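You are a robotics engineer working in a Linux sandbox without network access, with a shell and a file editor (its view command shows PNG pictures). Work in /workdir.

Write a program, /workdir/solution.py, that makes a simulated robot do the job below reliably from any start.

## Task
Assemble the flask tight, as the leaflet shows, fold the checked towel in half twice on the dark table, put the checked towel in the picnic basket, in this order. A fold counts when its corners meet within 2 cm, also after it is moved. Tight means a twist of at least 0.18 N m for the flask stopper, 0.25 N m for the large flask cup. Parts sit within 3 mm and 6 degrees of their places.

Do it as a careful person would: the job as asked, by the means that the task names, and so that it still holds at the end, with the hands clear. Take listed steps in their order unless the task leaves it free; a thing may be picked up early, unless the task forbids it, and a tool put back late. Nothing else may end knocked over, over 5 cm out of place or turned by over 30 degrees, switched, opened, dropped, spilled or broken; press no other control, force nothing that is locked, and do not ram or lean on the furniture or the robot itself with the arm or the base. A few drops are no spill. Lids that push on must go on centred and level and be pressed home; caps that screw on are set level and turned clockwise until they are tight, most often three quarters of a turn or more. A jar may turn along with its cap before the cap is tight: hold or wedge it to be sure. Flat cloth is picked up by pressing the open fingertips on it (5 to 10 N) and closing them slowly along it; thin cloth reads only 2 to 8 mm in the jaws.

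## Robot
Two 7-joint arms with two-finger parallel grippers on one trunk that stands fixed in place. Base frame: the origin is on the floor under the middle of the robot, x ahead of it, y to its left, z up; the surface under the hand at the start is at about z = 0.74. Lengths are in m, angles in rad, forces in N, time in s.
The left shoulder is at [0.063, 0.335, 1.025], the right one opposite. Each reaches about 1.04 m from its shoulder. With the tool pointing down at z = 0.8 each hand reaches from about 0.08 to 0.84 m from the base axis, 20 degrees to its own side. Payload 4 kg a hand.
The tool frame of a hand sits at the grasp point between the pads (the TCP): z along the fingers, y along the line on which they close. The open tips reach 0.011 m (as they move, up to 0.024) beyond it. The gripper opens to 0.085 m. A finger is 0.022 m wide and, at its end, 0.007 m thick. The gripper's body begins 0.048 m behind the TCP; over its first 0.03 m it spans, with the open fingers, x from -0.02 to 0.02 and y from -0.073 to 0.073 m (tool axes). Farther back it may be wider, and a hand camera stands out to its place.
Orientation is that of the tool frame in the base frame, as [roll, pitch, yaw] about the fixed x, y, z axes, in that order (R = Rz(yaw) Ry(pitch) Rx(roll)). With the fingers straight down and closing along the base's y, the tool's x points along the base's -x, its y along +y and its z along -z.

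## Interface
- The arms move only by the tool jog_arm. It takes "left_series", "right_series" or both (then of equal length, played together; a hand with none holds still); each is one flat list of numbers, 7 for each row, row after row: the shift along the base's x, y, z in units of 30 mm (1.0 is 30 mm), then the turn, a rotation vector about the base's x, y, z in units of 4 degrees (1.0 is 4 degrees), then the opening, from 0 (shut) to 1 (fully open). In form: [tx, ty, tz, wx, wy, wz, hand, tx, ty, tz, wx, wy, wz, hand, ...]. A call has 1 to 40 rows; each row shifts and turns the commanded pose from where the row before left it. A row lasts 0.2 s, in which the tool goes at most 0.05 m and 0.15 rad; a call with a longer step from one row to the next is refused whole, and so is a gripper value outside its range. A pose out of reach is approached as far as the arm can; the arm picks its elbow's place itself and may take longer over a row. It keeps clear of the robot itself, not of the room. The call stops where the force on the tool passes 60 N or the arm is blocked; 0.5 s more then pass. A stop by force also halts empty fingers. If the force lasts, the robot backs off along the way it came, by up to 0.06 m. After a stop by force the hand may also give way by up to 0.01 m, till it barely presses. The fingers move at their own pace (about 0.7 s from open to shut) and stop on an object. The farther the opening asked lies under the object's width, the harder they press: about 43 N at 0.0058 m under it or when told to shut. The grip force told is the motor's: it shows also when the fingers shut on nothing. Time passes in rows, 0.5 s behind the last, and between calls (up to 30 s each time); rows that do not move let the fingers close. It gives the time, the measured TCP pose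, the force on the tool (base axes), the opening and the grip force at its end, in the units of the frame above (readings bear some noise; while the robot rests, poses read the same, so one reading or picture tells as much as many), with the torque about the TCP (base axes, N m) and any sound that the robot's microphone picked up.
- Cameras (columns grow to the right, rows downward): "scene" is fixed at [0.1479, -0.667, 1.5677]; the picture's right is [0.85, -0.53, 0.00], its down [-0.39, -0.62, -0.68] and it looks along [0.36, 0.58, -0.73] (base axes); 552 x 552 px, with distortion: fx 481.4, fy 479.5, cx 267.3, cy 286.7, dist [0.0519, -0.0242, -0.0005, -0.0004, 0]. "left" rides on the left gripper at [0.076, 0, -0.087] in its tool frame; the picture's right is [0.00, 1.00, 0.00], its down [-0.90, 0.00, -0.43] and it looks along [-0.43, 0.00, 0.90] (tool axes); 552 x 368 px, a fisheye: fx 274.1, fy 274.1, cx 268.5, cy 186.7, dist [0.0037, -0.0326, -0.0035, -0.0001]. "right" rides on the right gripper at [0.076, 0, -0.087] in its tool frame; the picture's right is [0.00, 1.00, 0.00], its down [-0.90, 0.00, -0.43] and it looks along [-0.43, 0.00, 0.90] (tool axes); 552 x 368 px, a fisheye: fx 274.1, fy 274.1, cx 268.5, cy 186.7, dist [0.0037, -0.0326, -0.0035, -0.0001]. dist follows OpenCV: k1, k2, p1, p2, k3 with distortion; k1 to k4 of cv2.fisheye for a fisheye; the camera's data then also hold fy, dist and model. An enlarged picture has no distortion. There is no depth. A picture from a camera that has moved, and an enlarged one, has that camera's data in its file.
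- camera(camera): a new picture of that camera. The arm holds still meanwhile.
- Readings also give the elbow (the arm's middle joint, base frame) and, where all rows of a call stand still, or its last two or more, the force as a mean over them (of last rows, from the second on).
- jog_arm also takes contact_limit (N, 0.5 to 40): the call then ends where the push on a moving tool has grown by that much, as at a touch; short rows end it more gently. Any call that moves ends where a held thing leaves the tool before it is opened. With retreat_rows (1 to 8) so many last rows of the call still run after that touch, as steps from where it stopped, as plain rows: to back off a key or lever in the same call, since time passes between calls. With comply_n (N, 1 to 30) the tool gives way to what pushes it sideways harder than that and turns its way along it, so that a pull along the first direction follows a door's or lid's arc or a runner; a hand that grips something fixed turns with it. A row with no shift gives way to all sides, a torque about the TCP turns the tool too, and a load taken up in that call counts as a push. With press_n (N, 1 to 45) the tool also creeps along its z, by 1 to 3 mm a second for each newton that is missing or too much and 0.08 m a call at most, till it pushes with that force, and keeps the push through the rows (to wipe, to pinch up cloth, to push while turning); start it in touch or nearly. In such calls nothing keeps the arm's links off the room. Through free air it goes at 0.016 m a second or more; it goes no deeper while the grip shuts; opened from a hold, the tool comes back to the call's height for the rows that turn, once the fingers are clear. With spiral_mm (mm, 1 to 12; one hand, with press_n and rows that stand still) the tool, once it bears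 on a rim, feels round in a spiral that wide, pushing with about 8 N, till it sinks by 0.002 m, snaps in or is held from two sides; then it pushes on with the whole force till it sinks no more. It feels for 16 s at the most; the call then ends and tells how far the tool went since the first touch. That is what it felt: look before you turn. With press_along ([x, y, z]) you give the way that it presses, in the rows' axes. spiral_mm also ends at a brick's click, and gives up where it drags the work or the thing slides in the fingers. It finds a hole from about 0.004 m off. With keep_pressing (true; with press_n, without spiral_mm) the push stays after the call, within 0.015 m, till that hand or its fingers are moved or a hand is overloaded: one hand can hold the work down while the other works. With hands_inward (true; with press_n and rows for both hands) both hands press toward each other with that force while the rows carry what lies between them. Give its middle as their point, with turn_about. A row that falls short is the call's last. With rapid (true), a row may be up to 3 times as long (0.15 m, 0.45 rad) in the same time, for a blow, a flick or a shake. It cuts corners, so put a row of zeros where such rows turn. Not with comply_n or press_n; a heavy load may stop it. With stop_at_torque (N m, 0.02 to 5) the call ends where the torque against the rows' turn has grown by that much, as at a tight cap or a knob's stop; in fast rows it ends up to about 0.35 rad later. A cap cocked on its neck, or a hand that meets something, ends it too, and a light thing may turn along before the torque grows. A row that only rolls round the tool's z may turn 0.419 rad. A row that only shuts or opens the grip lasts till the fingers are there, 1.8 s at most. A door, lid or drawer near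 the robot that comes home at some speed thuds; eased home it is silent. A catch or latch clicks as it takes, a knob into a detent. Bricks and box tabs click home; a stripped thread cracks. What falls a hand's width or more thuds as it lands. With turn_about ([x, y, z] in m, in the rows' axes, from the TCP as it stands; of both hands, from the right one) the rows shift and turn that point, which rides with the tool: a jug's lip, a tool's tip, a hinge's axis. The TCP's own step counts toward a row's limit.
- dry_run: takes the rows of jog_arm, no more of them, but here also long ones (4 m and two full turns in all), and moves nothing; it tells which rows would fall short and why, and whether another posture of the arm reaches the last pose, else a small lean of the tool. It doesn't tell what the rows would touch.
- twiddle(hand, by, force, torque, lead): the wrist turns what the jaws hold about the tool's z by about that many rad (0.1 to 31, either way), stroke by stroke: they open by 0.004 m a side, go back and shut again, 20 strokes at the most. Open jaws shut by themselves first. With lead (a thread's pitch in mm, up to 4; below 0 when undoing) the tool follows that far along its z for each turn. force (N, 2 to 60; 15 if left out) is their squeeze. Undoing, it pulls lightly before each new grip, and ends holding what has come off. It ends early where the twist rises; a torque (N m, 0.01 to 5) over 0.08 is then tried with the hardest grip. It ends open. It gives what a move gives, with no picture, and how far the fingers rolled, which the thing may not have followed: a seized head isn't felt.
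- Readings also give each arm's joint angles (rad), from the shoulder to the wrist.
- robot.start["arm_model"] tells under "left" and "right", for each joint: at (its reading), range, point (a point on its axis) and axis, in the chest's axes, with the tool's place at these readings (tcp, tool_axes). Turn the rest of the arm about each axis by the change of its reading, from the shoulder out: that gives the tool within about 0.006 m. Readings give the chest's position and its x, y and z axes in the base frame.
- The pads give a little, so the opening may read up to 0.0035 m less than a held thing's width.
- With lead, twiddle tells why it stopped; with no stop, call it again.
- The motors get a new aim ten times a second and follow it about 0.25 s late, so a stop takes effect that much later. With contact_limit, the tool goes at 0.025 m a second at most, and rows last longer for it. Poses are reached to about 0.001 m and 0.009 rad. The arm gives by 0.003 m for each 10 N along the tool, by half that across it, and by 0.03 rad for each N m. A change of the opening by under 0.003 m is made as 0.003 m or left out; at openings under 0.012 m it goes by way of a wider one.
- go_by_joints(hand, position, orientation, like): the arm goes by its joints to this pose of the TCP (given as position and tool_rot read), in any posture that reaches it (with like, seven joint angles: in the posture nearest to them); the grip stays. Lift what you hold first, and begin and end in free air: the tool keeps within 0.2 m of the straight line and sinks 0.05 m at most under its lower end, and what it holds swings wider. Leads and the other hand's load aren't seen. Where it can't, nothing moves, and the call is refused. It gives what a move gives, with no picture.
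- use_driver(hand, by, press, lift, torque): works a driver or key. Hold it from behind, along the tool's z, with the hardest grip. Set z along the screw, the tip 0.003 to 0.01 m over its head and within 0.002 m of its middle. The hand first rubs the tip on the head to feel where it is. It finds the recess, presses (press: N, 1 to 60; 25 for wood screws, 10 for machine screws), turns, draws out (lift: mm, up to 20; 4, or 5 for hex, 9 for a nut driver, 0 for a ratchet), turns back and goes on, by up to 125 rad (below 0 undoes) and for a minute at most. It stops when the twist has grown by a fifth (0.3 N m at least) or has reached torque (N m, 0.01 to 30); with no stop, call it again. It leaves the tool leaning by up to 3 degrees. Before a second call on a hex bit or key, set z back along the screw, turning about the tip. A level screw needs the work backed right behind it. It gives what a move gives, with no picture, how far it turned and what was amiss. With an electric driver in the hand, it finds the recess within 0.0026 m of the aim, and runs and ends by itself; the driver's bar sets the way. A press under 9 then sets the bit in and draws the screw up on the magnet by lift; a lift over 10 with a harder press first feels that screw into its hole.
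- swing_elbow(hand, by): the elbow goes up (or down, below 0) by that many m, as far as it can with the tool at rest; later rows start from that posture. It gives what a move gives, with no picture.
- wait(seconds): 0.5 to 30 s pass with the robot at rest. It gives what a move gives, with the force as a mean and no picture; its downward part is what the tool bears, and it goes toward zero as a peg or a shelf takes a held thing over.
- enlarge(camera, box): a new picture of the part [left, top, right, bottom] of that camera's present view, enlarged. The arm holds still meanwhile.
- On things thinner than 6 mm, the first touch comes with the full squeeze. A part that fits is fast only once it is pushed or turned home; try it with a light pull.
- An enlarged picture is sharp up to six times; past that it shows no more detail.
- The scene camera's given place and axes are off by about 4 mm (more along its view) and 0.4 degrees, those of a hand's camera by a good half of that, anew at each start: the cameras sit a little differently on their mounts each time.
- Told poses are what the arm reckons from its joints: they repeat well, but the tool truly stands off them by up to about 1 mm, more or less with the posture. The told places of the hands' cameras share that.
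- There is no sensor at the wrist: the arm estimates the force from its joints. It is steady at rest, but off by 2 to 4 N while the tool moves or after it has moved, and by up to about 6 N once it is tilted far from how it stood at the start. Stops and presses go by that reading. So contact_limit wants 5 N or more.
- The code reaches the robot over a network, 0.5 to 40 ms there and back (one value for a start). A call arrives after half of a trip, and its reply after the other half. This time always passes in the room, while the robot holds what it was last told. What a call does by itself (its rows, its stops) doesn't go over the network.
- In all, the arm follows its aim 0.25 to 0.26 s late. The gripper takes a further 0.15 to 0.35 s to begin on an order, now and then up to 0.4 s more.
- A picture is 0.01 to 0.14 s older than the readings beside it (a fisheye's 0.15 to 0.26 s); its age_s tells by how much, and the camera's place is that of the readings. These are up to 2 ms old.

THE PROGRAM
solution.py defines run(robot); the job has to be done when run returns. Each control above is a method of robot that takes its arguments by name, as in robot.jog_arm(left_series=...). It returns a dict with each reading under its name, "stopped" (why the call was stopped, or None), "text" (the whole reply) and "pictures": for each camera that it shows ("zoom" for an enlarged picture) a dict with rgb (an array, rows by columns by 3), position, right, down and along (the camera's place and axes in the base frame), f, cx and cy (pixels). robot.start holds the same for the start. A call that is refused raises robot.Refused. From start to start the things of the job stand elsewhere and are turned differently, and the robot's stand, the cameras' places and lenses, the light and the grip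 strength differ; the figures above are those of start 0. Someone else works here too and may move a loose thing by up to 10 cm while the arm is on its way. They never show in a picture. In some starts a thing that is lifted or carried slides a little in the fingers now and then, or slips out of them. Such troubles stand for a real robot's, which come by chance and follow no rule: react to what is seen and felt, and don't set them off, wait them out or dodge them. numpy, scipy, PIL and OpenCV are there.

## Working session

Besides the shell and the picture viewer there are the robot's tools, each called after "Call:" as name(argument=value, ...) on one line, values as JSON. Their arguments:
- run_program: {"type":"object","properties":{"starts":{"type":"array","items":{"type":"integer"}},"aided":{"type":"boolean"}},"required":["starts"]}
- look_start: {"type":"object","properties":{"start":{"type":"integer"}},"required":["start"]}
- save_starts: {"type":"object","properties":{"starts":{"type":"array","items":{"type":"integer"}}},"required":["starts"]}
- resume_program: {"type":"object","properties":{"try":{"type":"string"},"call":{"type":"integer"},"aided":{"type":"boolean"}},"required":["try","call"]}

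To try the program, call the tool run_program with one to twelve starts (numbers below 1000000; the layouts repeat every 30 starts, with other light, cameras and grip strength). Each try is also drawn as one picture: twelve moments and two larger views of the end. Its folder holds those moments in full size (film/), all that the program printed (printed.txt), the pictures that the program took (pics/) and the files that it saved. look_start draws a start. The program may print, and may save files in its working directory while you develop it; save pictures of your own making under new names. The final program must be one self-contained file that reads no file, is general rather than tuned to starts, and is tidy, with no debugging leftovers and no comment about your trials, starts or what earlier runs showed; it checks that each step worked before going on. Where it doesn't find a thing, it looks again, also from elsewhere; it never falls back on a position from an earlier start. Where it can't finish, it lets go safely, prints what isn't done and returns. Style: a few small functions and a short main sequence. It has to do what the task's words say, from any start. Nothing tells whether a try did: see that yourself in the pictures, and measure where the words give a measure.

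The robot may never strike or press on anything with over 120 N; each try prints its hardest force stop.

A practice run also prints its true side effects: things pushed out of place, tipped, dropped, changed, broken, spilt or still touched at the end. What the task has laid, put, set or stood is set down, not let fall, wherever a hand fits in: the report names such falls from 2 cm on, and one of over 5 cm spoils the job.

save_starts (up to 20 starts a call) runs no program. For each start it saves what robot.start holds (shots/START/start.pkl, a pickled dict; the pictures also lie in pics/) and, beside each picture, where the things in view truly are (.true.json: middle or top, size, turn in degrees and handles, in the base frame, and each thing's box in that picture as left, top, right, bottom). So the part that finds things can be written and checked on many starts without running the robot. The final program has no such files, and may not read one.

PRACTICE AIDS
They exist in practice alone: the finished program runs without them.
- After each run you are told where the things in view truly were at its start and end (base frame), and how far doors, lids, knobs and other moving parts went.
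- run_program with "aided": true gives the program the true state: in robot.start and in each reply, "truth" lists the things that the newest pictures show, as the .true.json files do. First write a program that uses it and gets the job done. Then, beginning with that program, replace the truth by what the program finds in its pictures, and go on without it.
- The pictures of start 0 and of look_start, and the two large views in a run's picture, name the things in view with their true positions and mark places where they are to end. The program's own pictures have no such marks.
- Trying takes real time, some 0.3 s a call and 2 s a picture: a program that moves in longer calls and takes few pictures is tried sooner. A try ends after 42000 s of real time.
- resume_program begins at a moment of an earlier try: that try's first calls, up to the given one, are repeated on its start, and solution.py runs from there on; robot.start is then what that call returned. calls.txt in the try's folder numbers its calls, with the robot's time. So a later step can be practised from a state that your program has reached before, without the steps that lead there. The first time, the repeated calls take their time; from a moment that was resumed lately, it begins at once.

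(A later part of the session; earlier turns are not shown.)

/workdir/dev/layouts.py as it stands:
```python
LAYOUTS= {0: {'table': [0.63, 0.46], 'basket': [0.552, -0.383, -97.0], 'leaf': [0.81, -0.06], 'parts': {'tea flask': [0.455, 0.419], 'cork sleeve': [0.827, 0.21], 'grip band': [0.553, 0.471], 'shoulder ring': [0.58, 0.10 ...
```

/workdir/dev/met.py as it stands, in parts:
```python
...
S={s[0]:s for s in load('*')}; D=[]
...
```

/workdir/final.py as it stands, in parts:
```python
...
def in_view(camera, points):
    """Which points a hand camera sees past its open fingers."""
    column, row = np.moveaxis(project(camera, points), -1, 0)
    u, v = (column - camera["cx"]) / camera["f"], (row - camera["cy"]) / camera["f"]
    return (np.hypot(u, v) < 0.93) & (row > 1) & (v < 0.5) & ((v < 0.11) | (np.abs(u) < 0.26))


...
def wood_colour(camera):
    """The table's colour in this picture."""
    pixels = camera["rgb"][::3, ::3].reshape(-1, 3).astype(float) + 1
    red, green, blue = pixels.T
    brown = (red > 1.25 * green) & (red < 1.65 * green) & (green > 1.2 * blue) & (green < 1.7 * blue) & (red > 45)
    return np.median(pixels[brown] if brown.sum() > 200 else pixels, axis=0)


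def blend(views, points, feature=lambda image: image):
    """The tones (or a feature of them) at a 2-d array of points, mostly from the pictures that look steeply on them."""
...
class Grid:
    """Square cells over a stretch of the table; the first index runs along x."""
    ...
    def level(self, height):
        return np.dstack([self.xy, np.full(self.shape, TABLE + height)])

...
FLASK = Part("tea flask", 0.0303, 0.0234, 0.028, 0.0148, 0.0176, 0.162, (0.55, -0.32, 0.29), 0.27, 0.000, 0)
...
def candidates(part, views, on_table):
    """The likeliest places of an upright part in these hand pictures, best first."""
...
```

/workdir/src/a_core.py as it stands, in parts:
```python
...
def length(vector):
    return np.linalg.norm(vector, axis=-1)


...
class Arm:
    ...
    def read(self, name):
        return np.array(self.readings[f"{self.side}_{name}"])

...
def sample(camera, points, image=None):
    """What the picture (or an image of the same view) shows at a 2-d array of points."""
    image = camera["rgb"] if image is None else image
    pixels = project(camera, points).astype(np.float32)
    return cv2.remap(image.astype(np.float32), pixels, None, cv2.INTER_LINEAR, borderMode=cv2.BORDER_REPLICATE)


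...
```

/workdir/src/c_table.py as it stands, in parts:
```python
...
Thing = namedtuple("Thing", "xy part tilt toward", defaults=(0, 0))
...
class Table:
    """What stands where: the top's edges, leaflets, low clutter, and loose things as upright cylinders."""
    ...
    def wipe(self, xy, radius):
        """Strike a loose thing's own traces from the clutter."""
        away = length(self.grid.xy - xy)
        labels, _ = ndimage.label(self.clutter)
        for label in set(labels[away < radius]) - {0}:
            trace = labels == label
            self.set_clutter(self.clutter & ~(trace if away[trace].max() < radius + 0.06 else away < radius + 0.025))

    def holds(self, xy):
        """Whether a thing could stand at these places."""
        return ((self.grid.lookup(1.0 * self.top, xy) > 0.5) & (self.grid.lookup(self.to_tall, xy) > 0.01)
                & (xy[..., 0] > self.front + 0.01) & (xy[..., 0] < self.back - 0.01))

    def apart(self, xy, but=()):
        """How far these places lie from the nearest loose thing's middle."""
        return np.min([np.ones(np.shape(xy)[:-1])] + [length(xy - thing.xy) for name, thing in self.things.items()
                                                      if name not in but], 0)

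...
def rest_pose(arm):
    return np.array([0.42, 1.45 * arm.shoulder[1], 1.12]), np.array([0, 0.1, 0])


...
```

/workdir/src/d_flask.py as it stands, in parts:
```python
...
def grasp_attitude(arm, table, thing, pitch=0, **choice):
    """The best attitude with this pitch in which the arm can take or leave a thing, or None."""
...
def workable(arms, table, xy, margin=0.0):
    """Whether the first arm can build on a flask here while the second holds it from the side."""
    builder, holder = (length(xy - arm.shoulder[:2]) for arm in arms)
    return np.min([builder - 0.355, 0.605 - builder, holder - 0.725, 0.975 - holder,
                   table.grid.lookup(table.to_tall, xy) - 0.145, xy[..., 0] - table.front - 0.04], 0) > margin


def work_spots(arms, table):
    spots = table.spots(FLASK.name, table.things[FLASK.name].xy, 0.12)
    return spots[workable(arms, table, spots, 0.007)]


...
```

View /workdir/runs/093_start231/film.png

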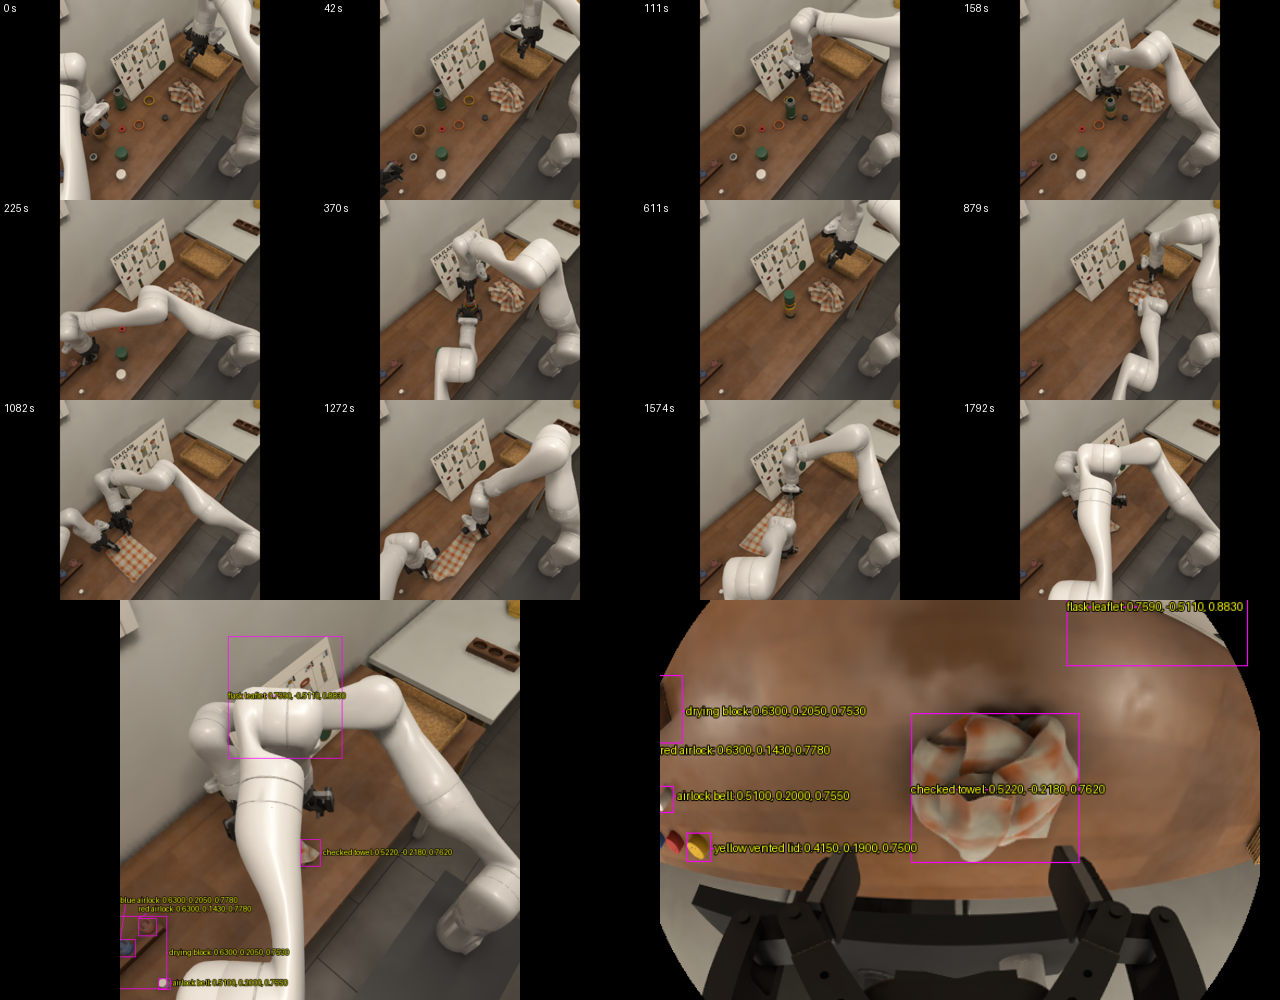

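```bash
cd /workdir && cat mk.sh; cat dev/mock.py; sed -n 1,200p dev/cloth.py | cut -c1-220; cat dev/x37.py; head -c 1500 dev/layouts.py; cat runs/093_start222/pics/009_left.json
```

```text
#!/bin/sh
cat src/*.py dev/dbg.py "$@" > solution.py && python3 -m py_compile solution.py
# kinematic mock: runs folds and pack on every layout and reports rows that my arm model cannot reach
import sys,numpy as np,types
sys.path.insert(0,'/workdir'); import solution as S
from scipy.spatial.transform import Rotation
for n in ('log','show','st','rel','peek','peek_scene','gaps','mark','keep','record','flat','strip','keep_corner','keep_top','keep_stack','keep_view'): setattr(S,n,lambda *a,**k:None)
S.V.update(kind=1,k=0); S.log=lambda *a,**k:PROB.append(a) if 'no stroke' in str(a[0]) or 'glance' in str(a[0]) and abs(a[1])>0.1 else None
PROB=[]
class M(S.Arm):
    def __init__(s,side,pair):
        s.side=side; s.winding=-1 if side=='left' else 1; s.shoulder=np.array([0.06,-0.33*s.winding,1.025]); s.width=S.JAWS; s.load=None; s.pair=pair; pair.append(s)
        s.aim,s.attitude=S.rest_pose(s); s.attitude=np.array(s.attitude,float)
    position=property(lambda s:s.aim); axes=property(lambda s:S.tool_axes(s.attitude)); opening=property(lambda s:max(s.width,0.0041))
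    def read(s,n): return {'finger_force':30,'joint angles':np.zeros(7)}[n]
    def resync(s): pass
    clock=0; lens_error=np.ones(3)
    def close_up(s,*a): return None
    def picture(s): return None
    def call(s,*a,**k): return {}
def play(paths,**o):
    import traceback; where='>'.join(f.name+':'+f.line[:70]*(f.name=='fold_across') for f in traceback.extract_stack()[2:-1] if f.name not in('follow','go','carry','<module>','lift'))
    n=max(map(len,paths.values())); worst={}
    for k in range(n):
        for a,p in paths.items():
            a.aim,a.attitude=p[min(k,len(p)-1)]
            span=S.length(a.aim-0.31*S.tool_axes(a.attitude)[:,2]-a.shoulder); j=a.posture(a.aim,a.attitude)
            if j is None: worst[a.side+' reach']=max(worst.get(a.side+' reach',0),round(max(0.245-span,span-0.735),3)); worst[a.side+' span']=round(span,2)
            elif not a.reaches(a.aim,a.attitude,0): worst[a.side+' joint']=np.round(j[5:],1).tolist()
        if all(a.posture(a.aim,a.attitude) is not None for a in a.pair):
            g=S.arms_gap({b:(b.aim,b.attitude) for b in a.pair})
            if g<0.09: worst['gap']=min(worst.get('gap',9),round(g,3))
    if worst: PROB.append((where,worst))
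    return True
S.play=play
class Rect(S.Outline):
    def __init__(s,centre,size,table,zone,angle=0):
        s.centre,s.ahead,s.left,s.size=centre,S.heading(angle),S.heading(angle+np.pi/2),np.array(size); s.area=s.size.prod(); s.folded=size[1]<0.2
        s.grid=g=S.Grid(centre-0.3,centre+0.3,0.002); s.mask=np.all(np.abs((g.xy-centre)@np.array([s.ahead,s.left]).T)<np.array(size)/2,-1)
        s.depth=(S.ndimage.distance_transform_edt(s.mask)-S.ndimage.distance_transform_edt(~s.mask))*0.002
        x=g.xy[...,0]; s.handy=(x>zone.near+0.03)&(x<zone.far-0.04)&(table.grid.lookup(table.to_clutter,g.xy)>0.035)
    def middle_line(s,g,a): return g
class Corner:
    def __init__(s,arm,table,o,end,side):
        s.tip=o.corner(end,side)[0]; s.inward=np.array([-end*o.ahead,-side*o.left]); s.miss=0.0062
        try: S.look_closely(arm,table,s.tip)
        except S.Mishap: PROB.append(('no look',arm.side,end,side,s.tip.round(2)))
    def top(s,arm,table):
        for p in S.glance_poses(arm,table,S.at(s.tip,0.015),S.bearing(s.inward.sum(0))): S.travel(arm,table,*p)
        return S.at(s.tip,0.01)
_cal=S.calibrate; S.calibrate=lambda arm,t,p,sight,g=():_cal(arm,t,p,lambda:np.zeros(2),g)
S.Corner=Corner; S.sample=lambda v,p:np.ones(p.shape,np.float32)
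S.crimp=lambda arm,table,o,c:S.crimp_as(0,arm,table,c)
S.drift=lambda b,a,w,xy,most:np.array([-most,0]); S.wood_colour=lambda v:0; S.find_basket=lambda v:None
def one(s,dy=0):
    t,z=S.true_table(s); z=z._replace(y=z.y+dy); pair=[]; arms=M('left',pair),M('right',pair); PROB.clear()
    try:
        S.calibrate_on_basket(arms,t,z); S.rest_both(arms,t); S.look_down(arms,z); o=Rect(np.array([z.far-0.035-0.14,z.y]),(0.305,0.43),t,z)
        p=S.hem_poses(arms,t,o,o.corner(-1,1)[0],o.corner(-1,-1)[0])
        if p is None: PROB.append(('near hem',None))
        else:
            S.approach(p); S.follow({a:[q] for a,q in p.items()}); S.pinch(p); c=S.Carrier(arms,t); c.span=0.4; c.carry([(c.middle,0.2,S.ABREAST),(np.array([t.front+0.13,z.y]),0.38,S.ABREAST)]); c.lay(z.y,S.SHORT,z.far-0.035); S.release(arms); S.look_down(arms,z)
        for side in (1,-1):
            if S.end_poses(arms,t,o,side) is None: PROB.append(('end %d'%side,None))
        S.corners_clean(arms,t,o,1,1); S.dress_corners(arms,t,o); S.look_down(arms,z); S.corners_clean(arms,t,o,-1,1)
        S.fold_lengthwise(arms,t,z,S.long_middle(o)); m=np.mean([S.tips_of(a)[:2] for a in arms],0); S.look_down(arms,z)
        S.fold_across(arms,t,z,Rect(m-[0.066,0],(0.1565,0.43),t,z)); m=np.mean([S.tips_of(a)[:2] for a in arms],0); S.look_down(arms,z)
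        o=Rect(m-[0.095,0],(0.217,0.1565),t,z); S.rest(arms[0],t); S.corner_gap(arms[1],t,o,-1,S.open_side(z))
        (x,y),ang=t.basket; zb=S.Zone(x-0.16,x+0.185,y); ob=Rect(t.basket[0]+[0.005,0],(0.217,0.1565),t,zb,ang)
        S.see_basket=lambda arms,t:(S.rest(arms[0],t),S.look_down(arms[1:],zb),(ob,1))[2]
        S.pack(arms,t,z,o); S.fetch(arms,t,z); S.rest_both(arms,t)
    except S.Failure as f:
        import traceback; PROB.append(('FAIL',str(f),[x.name for x in traceback.extract_tb(f.__traceback__)][1:]))
    if PROB: print(s,'front %.2f far %.2f y %.2f'%(t.front,z.far,z.y),*PROB,sep='\n     ' if len(PROB)>1 else ' ')
S.pack=S._pack
for a in sys.argv[1:] or range(30): one(*[f(v) for f,v in zip((int,float),str(a).split(':'))])

import time as _t, pickle
T0=_t.time()
def tw(a,tag=''):
    t=tru(a,'checked towel')
    if t is None: log(tag,'no truth'); return None
    c=np.array(t['own_corners']); log(tag,'t',a.readings['clock'],'real',round(_t.time()-T0),str(np.round((c-[0,0,TABLE])*1000).astype(int).tolist()).replace(' ',''),'open',t['lies_open'],{k:v for k,v in t.items() if k n
def scene(a,tag=''):
    a.call('camera',camera='scene'); return tw(a,tag)
def arms_of(robot):
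    R=dict(robot.start); return Arm(robot,'left',R),Arm(robot,'right',R)
def which(a):
    a.call('camera',camera='scene'); b=tru(a,'picnic basket')['top']
    return min(LAYOUTS,key=lambda s:length(np.array(LAYOUTS[s]['basket'][:2])-b[:2]))
def true_table(s):
    Y=LAYOUTS[s]; cx,cy=Y['table']; t=Table.__new__(Table); t.grid=g=Grid((0.1,-1.1),(1.05,0.95),0.005); x,y=np.moveaxis(g.xy,-1,0)
    t.front,t.back=cx-0.26,cx+0.25; t.top=(abs(x-cx)<0.26)&(abs(y-cy)<1); t.parts={p.name:p for p in (FLASK,*PARTS)}
    t.tall=(x>Y['leaf'][0]-0.0725)&(abs(y-Y['leaf'][1])<0.21)|(x>cx+0.08)&(y>cy+0.2)
    b=Y['basket']; t.clutter=t.tall|(y>cy+0.11)
    t.to_tall,t.to_clutter=t.distances(t.tall),t.distances(t.clutter); t.things={}; t.walls=t.tall&False; t.set_basket((np.array(b[:2]),np.radians(b[2]+90)))
    depth=Y['leaf'][0]-0.0725-t.front
    zone=Zone(t.front,t.front+min(depth,0.355),float(np.clip(0,b[1]+0.125+0.26,cy+0.11-0.3)))
    return t,zone
def prelude(arms):
    """set the loose parts down along the back of the table, by their true places"""
    s=which(arms[0]); Y=LAYOUTS[s]; cx,cy=Y['table']; table,zone=true_table(s); log('layout',s,Y['table'],zone)
    play({a:a.line([0.42,a.aim[1],1.15]) for a in arms})
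    for a in arms: a.swing(*rest_pose(a))
    byname={p.name:p for p in (FLASK,*PARTS)}; gone=set()
    def update():
        for n,p in byname.items():
            t=tru(arms[0],n)
            if t and n not in gone: table.things[n]=Thing(np.array(t['centre'][:2]),p)
    for n,xy in Y['parts'].items(): table.things[n]=Thing(np.array(xy),byname[n])
    arms[0].call('camera',camera='scene'); update()
    global locate
    def locate(arm,table,name):
        arm.picture(); update(); return table.things[name]
    inside=lambda xy:(xy[...,0]<table.front+0.38)&(xy[...,1]<zone.y+0.4)
    for k in range(14):
        todo=[n for n,t in table.things.items() if inside(t.xy)]
        if not todo: break
        n=min(todo,key=lambda n:-table.things[n].xy[1]-0.3*(n==FLASK.name))
        xy=table.grid.xy[::2,::2].reshape(-1,2); xy=xy[~inside(xy)&(table.grid.lookup(table.to_clutter,xy)>0.03)&(xy[:,0]<table.back-0.03)&(xy[:,0]>table.front+0.03)&(table.apart(xy,[n])>0.068)]
        xy=xy[np.argsort(-xy[:,0]-0.3*xy[:,1])]
        try: move(arms,table,n,xy)
        except Failure as f:
            log('prelude',f)
            for a in arms:
                if a.load: a.go(at([table.front-0.06,a.aim[1]],0.2),(0,0,0)); let_go(a)
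            if not isinstance(f,Mishap): table.things.pop(n,None); gone.add(n)
            else: arms[0].picture(); update()
    for a in arms: rest(a,table)
    log('prelude done',arms[0].readings['clock'],round(_t.time()-T0),{n:t.xy for n,t in table.things.items()})
    return s,table,zone
PK=[]
def keep(v,tag,c=None):
    im=np.ascontiguousarray(v['rgb'][...,::-1]); s=300/max(im.shape[:2]); im=cv2.resize(im,None,fx=s,fy=s,interpolation=cv2.INTER_AREA); o=np.zeros((300,300,3),np.uint8); o[:im.shape[0],:im.shape[1]]=im
    if c is not None:
        for k,q in enumerate(project(v,c)*s):
            if np.all(np.abs(q)<1000): cv2.circle(o,(int(q[0]),int(q[1])),4,(255,0,0),1); cv2.putText(o,str(k),(int(q[0])+5,int(q[1])),0,0.45,(255,0,0),1)
    cv2.putText(o,tag,(3,14),0,0.5,(0,255,0),1); PK.append(o)
    t=PK+[o*0]*(-len(PK)%4); cv2.imwrite('peek.png',np.vstack([np.hstack(t[i:i+4]) for i in range(0,len(t),4)]))
def corners(a):
    t=tru(a,'checked towel'); return None if t is None else np.array(t['own_corners'])
def peek(a,tag,p=None,r=0.045):
    v=a.close_up(tips_of(a) if p is None else p,r); keep(v,tag+' '+a.side[0],corners(a))
def peek_scene(a,tag,p,r=0.3):
    cam=a.call('camera',camera='scene')['pictures']['scene']; c=corners(a); q=project(cam,p); w=r*cam['f']/length(p-cam['position'])
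    v=a.call('enlarge',camera='scene',box=[int(x) for x in np.clip([q[0]-w,q[1]-w,q[0]+w,q[1]+w],0,552)])['pictures']['zoom']; keep(v,tag,c)

V={}; N=[0]
def rel(arms,tag): return scene(list(arms)[0],'   '+tag)
def st(arms,tag): log('   ',tag,*[f"{a.side[0]} {1000*a.opening:.1f}/{float(a.read('finger_force')):.0f}" for a in arms])
def draw(views,o,c=None):
    g=o.grid; P=g.level(0.003); im=np.where((g.xy[...,1]>o.centre[1])[...,None],sample(views[0],P),sample(views[-1],P))[...,::-1].astype(np.uint8)
    im[o.mask&~morph(o.mask,cv2.MORPH_ERODE,1)]=(0,255,0); im=im[::-1,::-1].copy(); px=lambda p:tuple(int(v) for v in (np.array(g.shape)-1-(p[:2]-g.low)/g.pitch)[::-1])
    for p in o.vertices: cv2.circle(im,px(p),2,(0,0,255),-1)
    for k,p in enumerate([] if c is None else c): cv2.circle(im,px(p),3,(255,0,0),1); cv2.putText(im,str(k),(px(p)[0]+5,px(p)[1]),0,0.4,(255,0,0),1)
    m=int(np.clip(px(o.centre)[0],150,im.shape[1]-150)); V['grid']=g,m; return im[20:240,m-150:m+150].copy()
def record(arms,views,table,zone,o):
    c=corners(arms[-1]); tw(arms[-1],'SIGHT %d size %s area %.3f miss %s'%(N[0],np.round(o.size*1000),o.area/LONG/SHORT,[round(1000*o.corner(e,b)[1]) for e in (-1,1) for b in (1,-1)]))
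    pickle.dump((views,c,V.get('layout'),tuple(zone)[:3],zone.ground is WICKER),open('sight%d.pkl'%N[0],'wb')); cv2.imwrite('sight%d.png'%N[0],draw(views,o,c)); N[0]+=1
def mark(points):
    f='sight%d.png'%(N[0]-1); im=cv2.imread(f); g,m=V['grid']
    for p in points:
        q=(np.array(g.shape)-1-(p[:2]-g.low)/g.pitch)[::-1]-[m-150,20]; cv2.drawMarker(im,(int(q[0]),int(q[1])),(255,0,255),cv2.MARKER_TILTED_CROSS,8,2)
    cv2.imwrite(f,im)
def resumed(robot):
    arms=arms_of(robot); s=which(arms[0]); table,zone=true_table(s); V['layout']=s; return arms,s,table,zone
def gaps(a):
    c=scene(a,'RESULT'); d=c[:,None]-c; log('   max gap xy %.0f xyz %.0f'%(1000*length(d[...,:2]).max(),1000*length(d).max()),'pairs',[round(1000*length(c[i]-c[j])) for i,j in((0,3),(1,2),(0,1),(3,2))])

def begin(arms):
    V['layout']=s=which(arms[0]) if 'truth' in arms[0].readings else 0; log('layout',s,LAYOUTS[s]['table'])
def miss(arm,name,xy,first=False):
    if first: return np.round(1000*(xy[:2]-LAYOUTS[V['layout']]['parts'][name])).astype(int)
    t=tru(arm,name); return None if t is None else (np.round(1000*(xy[:2]-t['centre'][:2]),1),t.get('tilt'))
CAP=7000
def check_time(arms):
    if _t.time()-T0>CAP: raise Failure('time')
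def new_attempt(arms,k):
    V['k']=k; log('ATTEMPT',k,'kind',0,'t',arms[0].clock,'real',round(_t.time()-T0))
def keep_corner(arm,c,views):
    V['nc']=n=V.get('nc',0)+1; t=corners(arm); z=None; c.views=views
    if t is not None: d=length(t[:,:2]-c.tip); z=np.round(1000*(t[d<0.04,2]-TABLE)),np.round(1000*d[d<0.04])
    log('    corner',n,arm.side[0],'miss %.1f'%(1000*c.miss),'true z, off',z)
def keep_view(c,view): c.views.append(view)
def keep_stack(arm,c,top):
    t=corners(arm)
    if len(c.views)>1:
        point=at(c.tip,0.015); a,b=glance_poses(arm,V['table'],point,bearing(c.inward.sum(0)))
        for s in (0.5,-0.4): arm.go(a[0]+s*(b[0]-a[0]),a[1],pause=3); c.views.append(arm.close_up(point,0.05))
        if t is not None: log('    TOP est',np.round(1000*top,1),'true',np.round(1000*(t[t[:,2].argmax()]-at(c.tip,0.006)),1))
    pickle.dump((c.views,c.rough,c.inward,t,V['k'],c.tip),open('stack%d.pkl'%V['nc'],'wb'))
LV=[]
def keep_level(level,match):
    log('    match %.2f'%match.max()); LV.append(np.uint8(np.clip(np.exp(level)*1.3,0,255))[...,::-1]); cv2.imwrite('levels.png',np.hstack(LV))
def keep_top(arm,view,centre,sides,lines):
    log('    flap %.3f'%np.percentile(lines,99.5)); pickle.dump((view,centre,sides,corners(arm)),open('top%d.pkl'%V['nc'],'wb')); keep(view,'top %d'%V['k'],corners(arm))
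def flat(arms,line):
    c=scene(arms[0],'FLAT'); near=c[np.argsort(c[:,0])[:2],:2]; near=near[np.argsort(-near[:,1])]
    log('   F1 aim',[round(1000*(length(e-n)-SHORT/2),1) for e,n in zip(line,near)])
def strip(arms,o,hems):
    c=scene(arms[0],'STRIP'); log('   F2 aim off',round(1000*(c[:,:2].mean(0)-hems)@o.left,1))
_pack=pack
def pack(arms,table,*a):
    V['table']=table; _pack(arms,table,*a); log('SUCCESS',arms[0].clock,round(_t.time()-T0))
    if _t.time()-T0<CAP-1700: raise Mishap('done')
def safe(f):
    def g(*a,**k):
        try: return f(*a,**k)
        except Failure: raise
        except Exception:
            import traceback; log('DEVERR',traceback.format_exc()[-600:])
    return g
for _n in 'keep_corner keep_stack keep_level keep_top flat strip record mark peek gaps rel'.split(): globals()[_n]=safe(globals()[_n])
LAYOUTS= {0: {'table': [0.63, 0.46], 'basket': [0.552, -0.383, -97.0], 'leaf': [0.81, -0.06], 'parts': {'tea flask': [0.455, 0.419], 'cork sleeve': [0.827, 0.21], 'grip band': [0.553, 0.471], 'shoulder ring': [0.58, 0.103], 'leaf infuser': [0.772, 0.399], 'stopper seal': [0.671, 0.438], 'small flask cup': [0.574, 0.295], 'flask stopper': [0.437, 0.157], 'large flask cup': [0.476, 0.258]}}, 1: {'table': [0.53, 0.16], 'basket': [0.5, -0.69, -90.0], 'leaf': [0.714, -0.353], 'parts': {'tea flask': [0.44, 0.211], 'cork sleeve': [0.559, 0.097], 'grip band': [0.665, 0.183], 'shoulder ring': [0.39, 0.114], 'leaf infuser': [0.386, -0.065], 'stopper seal': [0.5, -0.141], 'small flask cup': [0.373, -0.194], 'flask stopper': [0.64, -0.054], 'large flask cup': [0.544, -0.048]}}, 2: {'table': [0.58, 0.41], 'basket': [0.512, -0.433, -93.0], 'leaf': [0.757, -0.14], 'parts': {'tea flask': [0.514, 0.281], 'cork sleeve': [0.651, 0.192], 'grip band': [0.392, 0.292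], 'shoulder ring': [0.513, 0.378], 'leaf infuser': [0.707, 0.432], 'stopper seal': [0.559, 0.093], 'small flask cup': [0.542, 0.171], 'flask stopper': [0.611, 0.275], 'large flask cup': [0.635, 0.383]}}, 3: {'table': [0.53, 0.46], 'basket': [0.468, -0.342, -86.0], 'leaf': [0.714, -0.074], 'parts': {'tea flask': [0.535, 0.273], 'cork sleeve': [0.649, 0.305], 'grip band': [0.628, 0.193], 'shoulder ring': [0.503, 0.511], 'leaf infuser': [0.59, 0.445], 'stopper seal': [0.469, 0.398], 'small flask cup': [0.37, 0.303], 'flask stopper': [0.52{"position": [0.6651, 0.6001, 1.1926], "right": [0.0034, -1.0, -0.0041], "down": [-0.9986, -0.0032, -0.0523], "along": [0.0523, 0.0042, -0.9986], "f": 274.1, "cx": 268.5, "cy": 186.7, "fy": 274.1, "dist": [0.0037, -0.0326, -0.0035, -0.0001], "model": "fisheye", "age_s": 0.234}
```

```bash
cd /workdir && cat > /tmp/a1.py <<'EOF'
import sys,glob,json,numpy as np,cv2
sys.path.insert(0,'/workdir'); import final as S
def load(f):
    v=json.load(open(f[:-4]+'.json')); v={k:np.array(x) if isinstance(x,list) else x for k,x in v.items()}; v['rgb']=cv2.imread(f)[...,::-1].copy(); return v
class M(S.Arm):
    def __init__(s,side):
        s.side=side; s.winding=-1 if side=='left' else 1; s.shoulder=np.array([0.06,-0.33*s.winding,1.025]); s.width=S.JAWS; s.load=None
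        s.aim,s.attitude=S.rest_pose(s)
def build(run):
    fs=sorted(f for f in glob.glob(run+'/pics/*.png') if 9<=int(f.split('/')[-1].split('_')[0])<=48 and 'zoom' not in f)[:24]
    views=[load(f) for f in fs]; table=S.Table(views)
    for part in (S.FLASK,*S.PARTS):
        places=S.candidates(part,views,lambda xy:table.holds(xy)&(table.apart(xy)>0.035))
        table.things[part.name]=S.Thing(places[0],part); table.wipe(places[0],part.radius)
    return views,table
if __name__=='__main__':
    views,table=build(sys.argv[1]); arms=M('left'),M('right')
    print(len(views),table.front,table.back,{n:t.xy.round(3).tolist() for n,t in table.things.items()})
    for p in (arms,arms[::-1]): print(p[0].side,S.work_spots(p,table).round(3).tolist())
    f=table.things[S.FLASK.name]
    for a in arms: print(a.side,[S.grasp_attitude(a,table,f,p) for p in S.LEANS])
    g=table.grid; im=np.uint8(np.clip(128+100*S.blend(views,g.level(0)),0,255)); 
    o=np.zeros(g.shape+(3,),np.uint8); o[table.top]=60; o[table.clutter]=(0,0,200); o[table.tall]=(200,0,0); o[S.workable(arms,table,g.xy,0.007)]+=np.uint8((0,50,0))
    for t in table.things.values(): o[S.length(g.xy-t.xy)<t.part.radius]=255
    cv2.imwrite('/tmp/m.png',cv2.resize(np.vstack([im[::-1,::-1],o[::-1,::-1]]),None,fx=2.5,fy=2.5,interpolation=0))
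EOF
python3 /tmp/a1.py runs/093_start222
```

```text
24 0.11800000000000005 1.0450000000000008 {'tea flask': [0.562, 0.298], 'cork sleeve': [0.536, 0.5], 'grip band': [0.666, 0.394], 'shoulder ring': [0.426, 0.448], 'leaf infuser': [0.556, 0.218], 'stopper seal': [0.456, 0.24], 'flask stopper': [0.516, 0.38], 'small flask cup': [0.382, 0.14], 'large flask cup': [0.478, 0.112]}
left []
right []
left [array([-2.22044605e-15,  0.00000000e+00,  0.00000000e+00]), array([-2.22044605e-15,  2.00000000e-01,  0.00000000e+00]), array([-2.22044605e-15,  3.50000000e-01,  0.00000000e+00]), array([-2.22044605e-15,  5.00000000e-01,  0.00000000e+00]), array([-2.22044605e-15,  6.50000000e-01,  0.00000000e+00])]
right [None, None, None, array([0.9, 0.5, 0. ]), array([0.9 , 0.65, 0.  ])]
```

View /tmp/m.png

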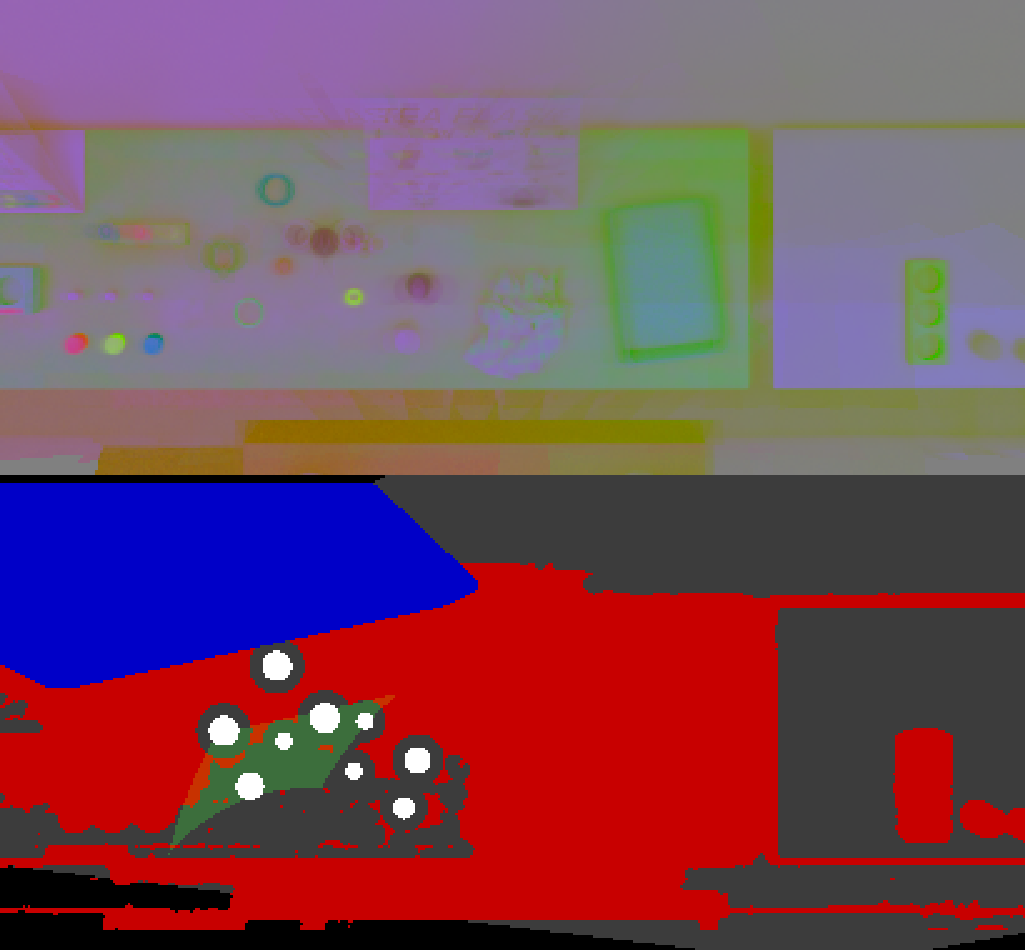

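```bash
cd /workdir && cat > /tmp/a2.py <<'EOF'
import sys; sys.path.insert(0,'/tmp'); from a1 import *
exec(open('/workdir/dev/layouts.py').read())
import re,os
rows=[]
for run in sorted(glob.glob('/workdir/runs/*_start*')):
    s=int(run.split('start')[-1]); Y=LAYOUTS[s%30]; cx,cy=Y['table']
    for side in ('left','right'):
        fs=sorted(glob.glob(run+'/pics/0[0-4]?_%s.png'%side))
        if len(fs)<13 or any(r[0]==s and r[1]==side for r in rows): continue
        out=[]
        for f in fs[2:14]:
            v=load(f); g=S.Grid((cx-0.24,cy-0.7),(cx+0.08,cy+0.1),0.01); P=g.level(0); m=S.in_view(v,P)
            if m.sum()<100: continue
            true=np.median(S.sample(v,P)[m],0)+1; est=S.wood_colour(v); out.append([true[0]/true[1],true[1]/true[2],true[0],np.abs(np.log(est/true)-np.log(est/true)[1]).max()])
        if out: out=np.array(out); rows.append((s,side,*np.median(out[:,:3],0).round(2),out[:,3].max().round(2)))
import pickle; pickle.dump(rows,open('/tmp/rows.pkl','wb'))
print(len(rows))
for k in (2,3,4,5):
    r=sorted(rows,key=lambda r:r[k]); print(k,*r[:3],'...',*r[-5:],sep='\n')
EOF
python3 /tmp/a2.py 2>&1 | sed 's/np.float64//g; s/np.float32//g'; python3 -c "
import cv2,numpy as np,glob
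fs=sorted(glob.glob('/workdir/runs/093_start222/pics/0[0-4]?_right.png'))[2:14]+sorted(glob.glob('/workdir/runs/093_start222/pics/0[0-4]?_left.png'))[2:14:3]
ims=[cv2.resize(cv2.imread(f),None,fx=.55,fy=.55) for f in fs]
cv2.imwrite('/tmp/m.png',np.vstack([np.hstack(ims[i:i+4]) for i in range(0,16,4)]))"
```

```text
88
2
(231, 'right', (1.27), (1.3), (149.23), (0.13))
(169, 'right', (1.29), (1.31), (142.48), (0.19))
(214, 'left', (1.29), (1.32), (130.1), (0.12))
...
(209, 'left', (1.45), (1.43), (162.81), (0.14))
(172, 'left', (1.47), (1.46), (142.28), (0.05))
(177, 'right', (1.48), (1.39), (158.51), (0.12))
(231, 'left', (1.51), (1.48), (151.8), (0.13))
(222, 'right', (1.74), (1.58), (180.22), (0.34))
3
(178, 'left', (1.3), (1.26), (151.7), (0.15))
(72, 'left', (1.32), (1.27), (135.56), (0.13))
(171, 'right', (1.38), (1.28), (140.55), (0.12))
...
(172, 'right', (1.38), (1.44), (139.55), (0.09))
(135, 'left', (1.4), (1.45), (145.45), (0.08))
(172, 'left', (1.47), (1.46), (142.28), (0.05))
(231, 'left', (1.51), (1.48), (151.8), (0.13))
(222, 'right', (1.74), (1.58), (180.22), (0.34))
4
(214, 'right', (1.33), (1.34), (96.64), (0.12))
(158, 'right', (1.42), (1.4), (125.23), (0.31))
(154, 'right', (1.38), (1.38), (127.31), (0.1))
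...
(169, 'left', (1.3), (1.32), (170.65), (0.15))
(209, 'right', (1.4), (1.37), (171.23), (0.12))
(163, 'left', (1.33), (1.31), (177.28), (0.08))
(222, 'right', (1.74), (1.58), (180.22), (0.34))
(178, 'right', (1.35), (1.31), (189.38), (0.09))
5
(172, 'left', (1.47), (1.46), (142.28), (0.05))
(232, 'left', (1.4), (1.4), (142.53), (0.06))
(177, 'left', (1.35), (1.35), (152.9), (0.07))
...
(190, 'right', (1.35), (1.3), (153.89), (0.22))
(160, 'right', (1.41), (1.34), (133.92), (0.24))
(158, 'right', (1.42), (1.4), (125.23), (0.31))
(153, 'right', (1.4), (1.37), (141.03), (0.34))
(222, 'right', (1.74), (1.58), (180.22), (0.34))
```

```bash
cd /workdir && cat > /tmp/a3.py <<'EOF'
import sys; sys.path.insert(0,'/tmp'); from a1 import *
hue=lambda c:-np.diff(np.log(c))
def wc(v,wood):
    px=v['rgb'][::3,::3].reshape(-1,3)+1.0; w=hue(px/wood)
    b=np.all((w>(-0.11,-0.13))&(w<(0.16,0.21)),1)&(px[:,0]>45)
    return np.median(px[b] if b.sum()>200 else px,0)
strip=S.Grid((0.43,0.05),(0.58,0.5),0.005).level(0); seen=set(); R=[]
for run in sorted(glob.glob('/workdir/runs/*_start*'))[::-1]:
    s=int(run.split('start')[-1])
    for side in ('left','right'):
        fs=sorted(glob.glob(run+'/pics/0[0-4]?_%s.png'%side)); fs=[f for f in fs if int(f.split('/')[-1][:3])>5][:12]
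        if len(fs)<12 or (s,side) in seen: continue
        vs=[load(f) for f in fs]
        if abs(vs[0]['position'][0]-0.665)>0.01: continue
        seen.add((s,side))
        old=np.array([S.wood_colour(v) for v in vs]); rough=np.median(np.vstack([S.sample(v,strip)[S.in_view(v,strip)] for v in vs]),0)+1
        w1=np.median([wc(v,rough) for v in vs],0); new=np.array([wc(v,w1) for v in vs]); o=np.median(old,0)
        R.append([s,side=='right',*np.exp(hue(o)),*hue(rough/o),*hue(w1/o),np.log(w1/o)[1],np.abs(hue(new/old)).max(),np.abs(np.log(new/old)[:,1]).max(),np.ptp(hue(old),axis=0).max(),np.ptp(hue(new),axis=0).max()])
np.set_printoptions(precision=3,suppress=True,linewidth=200); R=np.array(R); print(len(R)); print(np.percentile(R,[0,5,50,95,100],0)); print(R[np.argsort(-R[:,9])[:8]])
EOF
python3 /tmp/a3.py
```

```text
88
[[ 61.      0.      1.325   1.309  -0.081  -0.108  -0.027  -0.071  -0.381   0.007   0.      0.035   0.033]
 [ 77.      0.      1.354   1.354  -0.074  -0.095  -0.016  -0.038  -0.013   0.012   0.009   0.041   0.039]
 [173.5     0.5     1.399   1.41   -0.041  -0.063  -0.003  -0.011   0.006   0.021   0.019   0.067   0.066]
 [231.      1.      1.466   1.467   0.013   0.015   0.007   0.013   0.033   0.046   0.064   0.093   0.084]
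 [236.      1.      1.518   1.496   0.219   0.206   0.231   0.245   0.044   0.298   0.662   0.15    0.104]]
[[222.      1.      1.391   1.309   0.219   0.206   0.231   0.245  -0.381   0.298   0.662   0.15    0.057]
 [158.      1.      1.468   1.411   0.003   0.055  -0.008   0.052   0.006   0.081   0.041   0.067   0.078]
 [177.      1.      1.518   1.481  -0.02   -0.039   0.01    0.013   0.02    0.065   0.065   0.107   0.068]
 [172.      1.      1.406   1.438  -0.01   -0.057  -0.004  -0.      0.      0.046   0.02    0.093   0.084]
 [190.      1.      1.362   1.391  -0.043  -0.088   0.007  -0.071  -0.039   0.046   0.07    0.068   0.083]
 [ 72.      0.      1.371   1.348  -0.051  -0.079  -0.027  -0.037   0.027   0.045   0.036   0.059   0.038]
 [164.      1.      1.435   1.451  -0.041  -0.054  -0.003  -0.      0.      0.043   0.027   0.086   0.072]
 [169.      1.      1.327   1.411   0.009  -0.025  -0.018  -0.024   0.044   0.042   0.094   0.072   0.071]]
```

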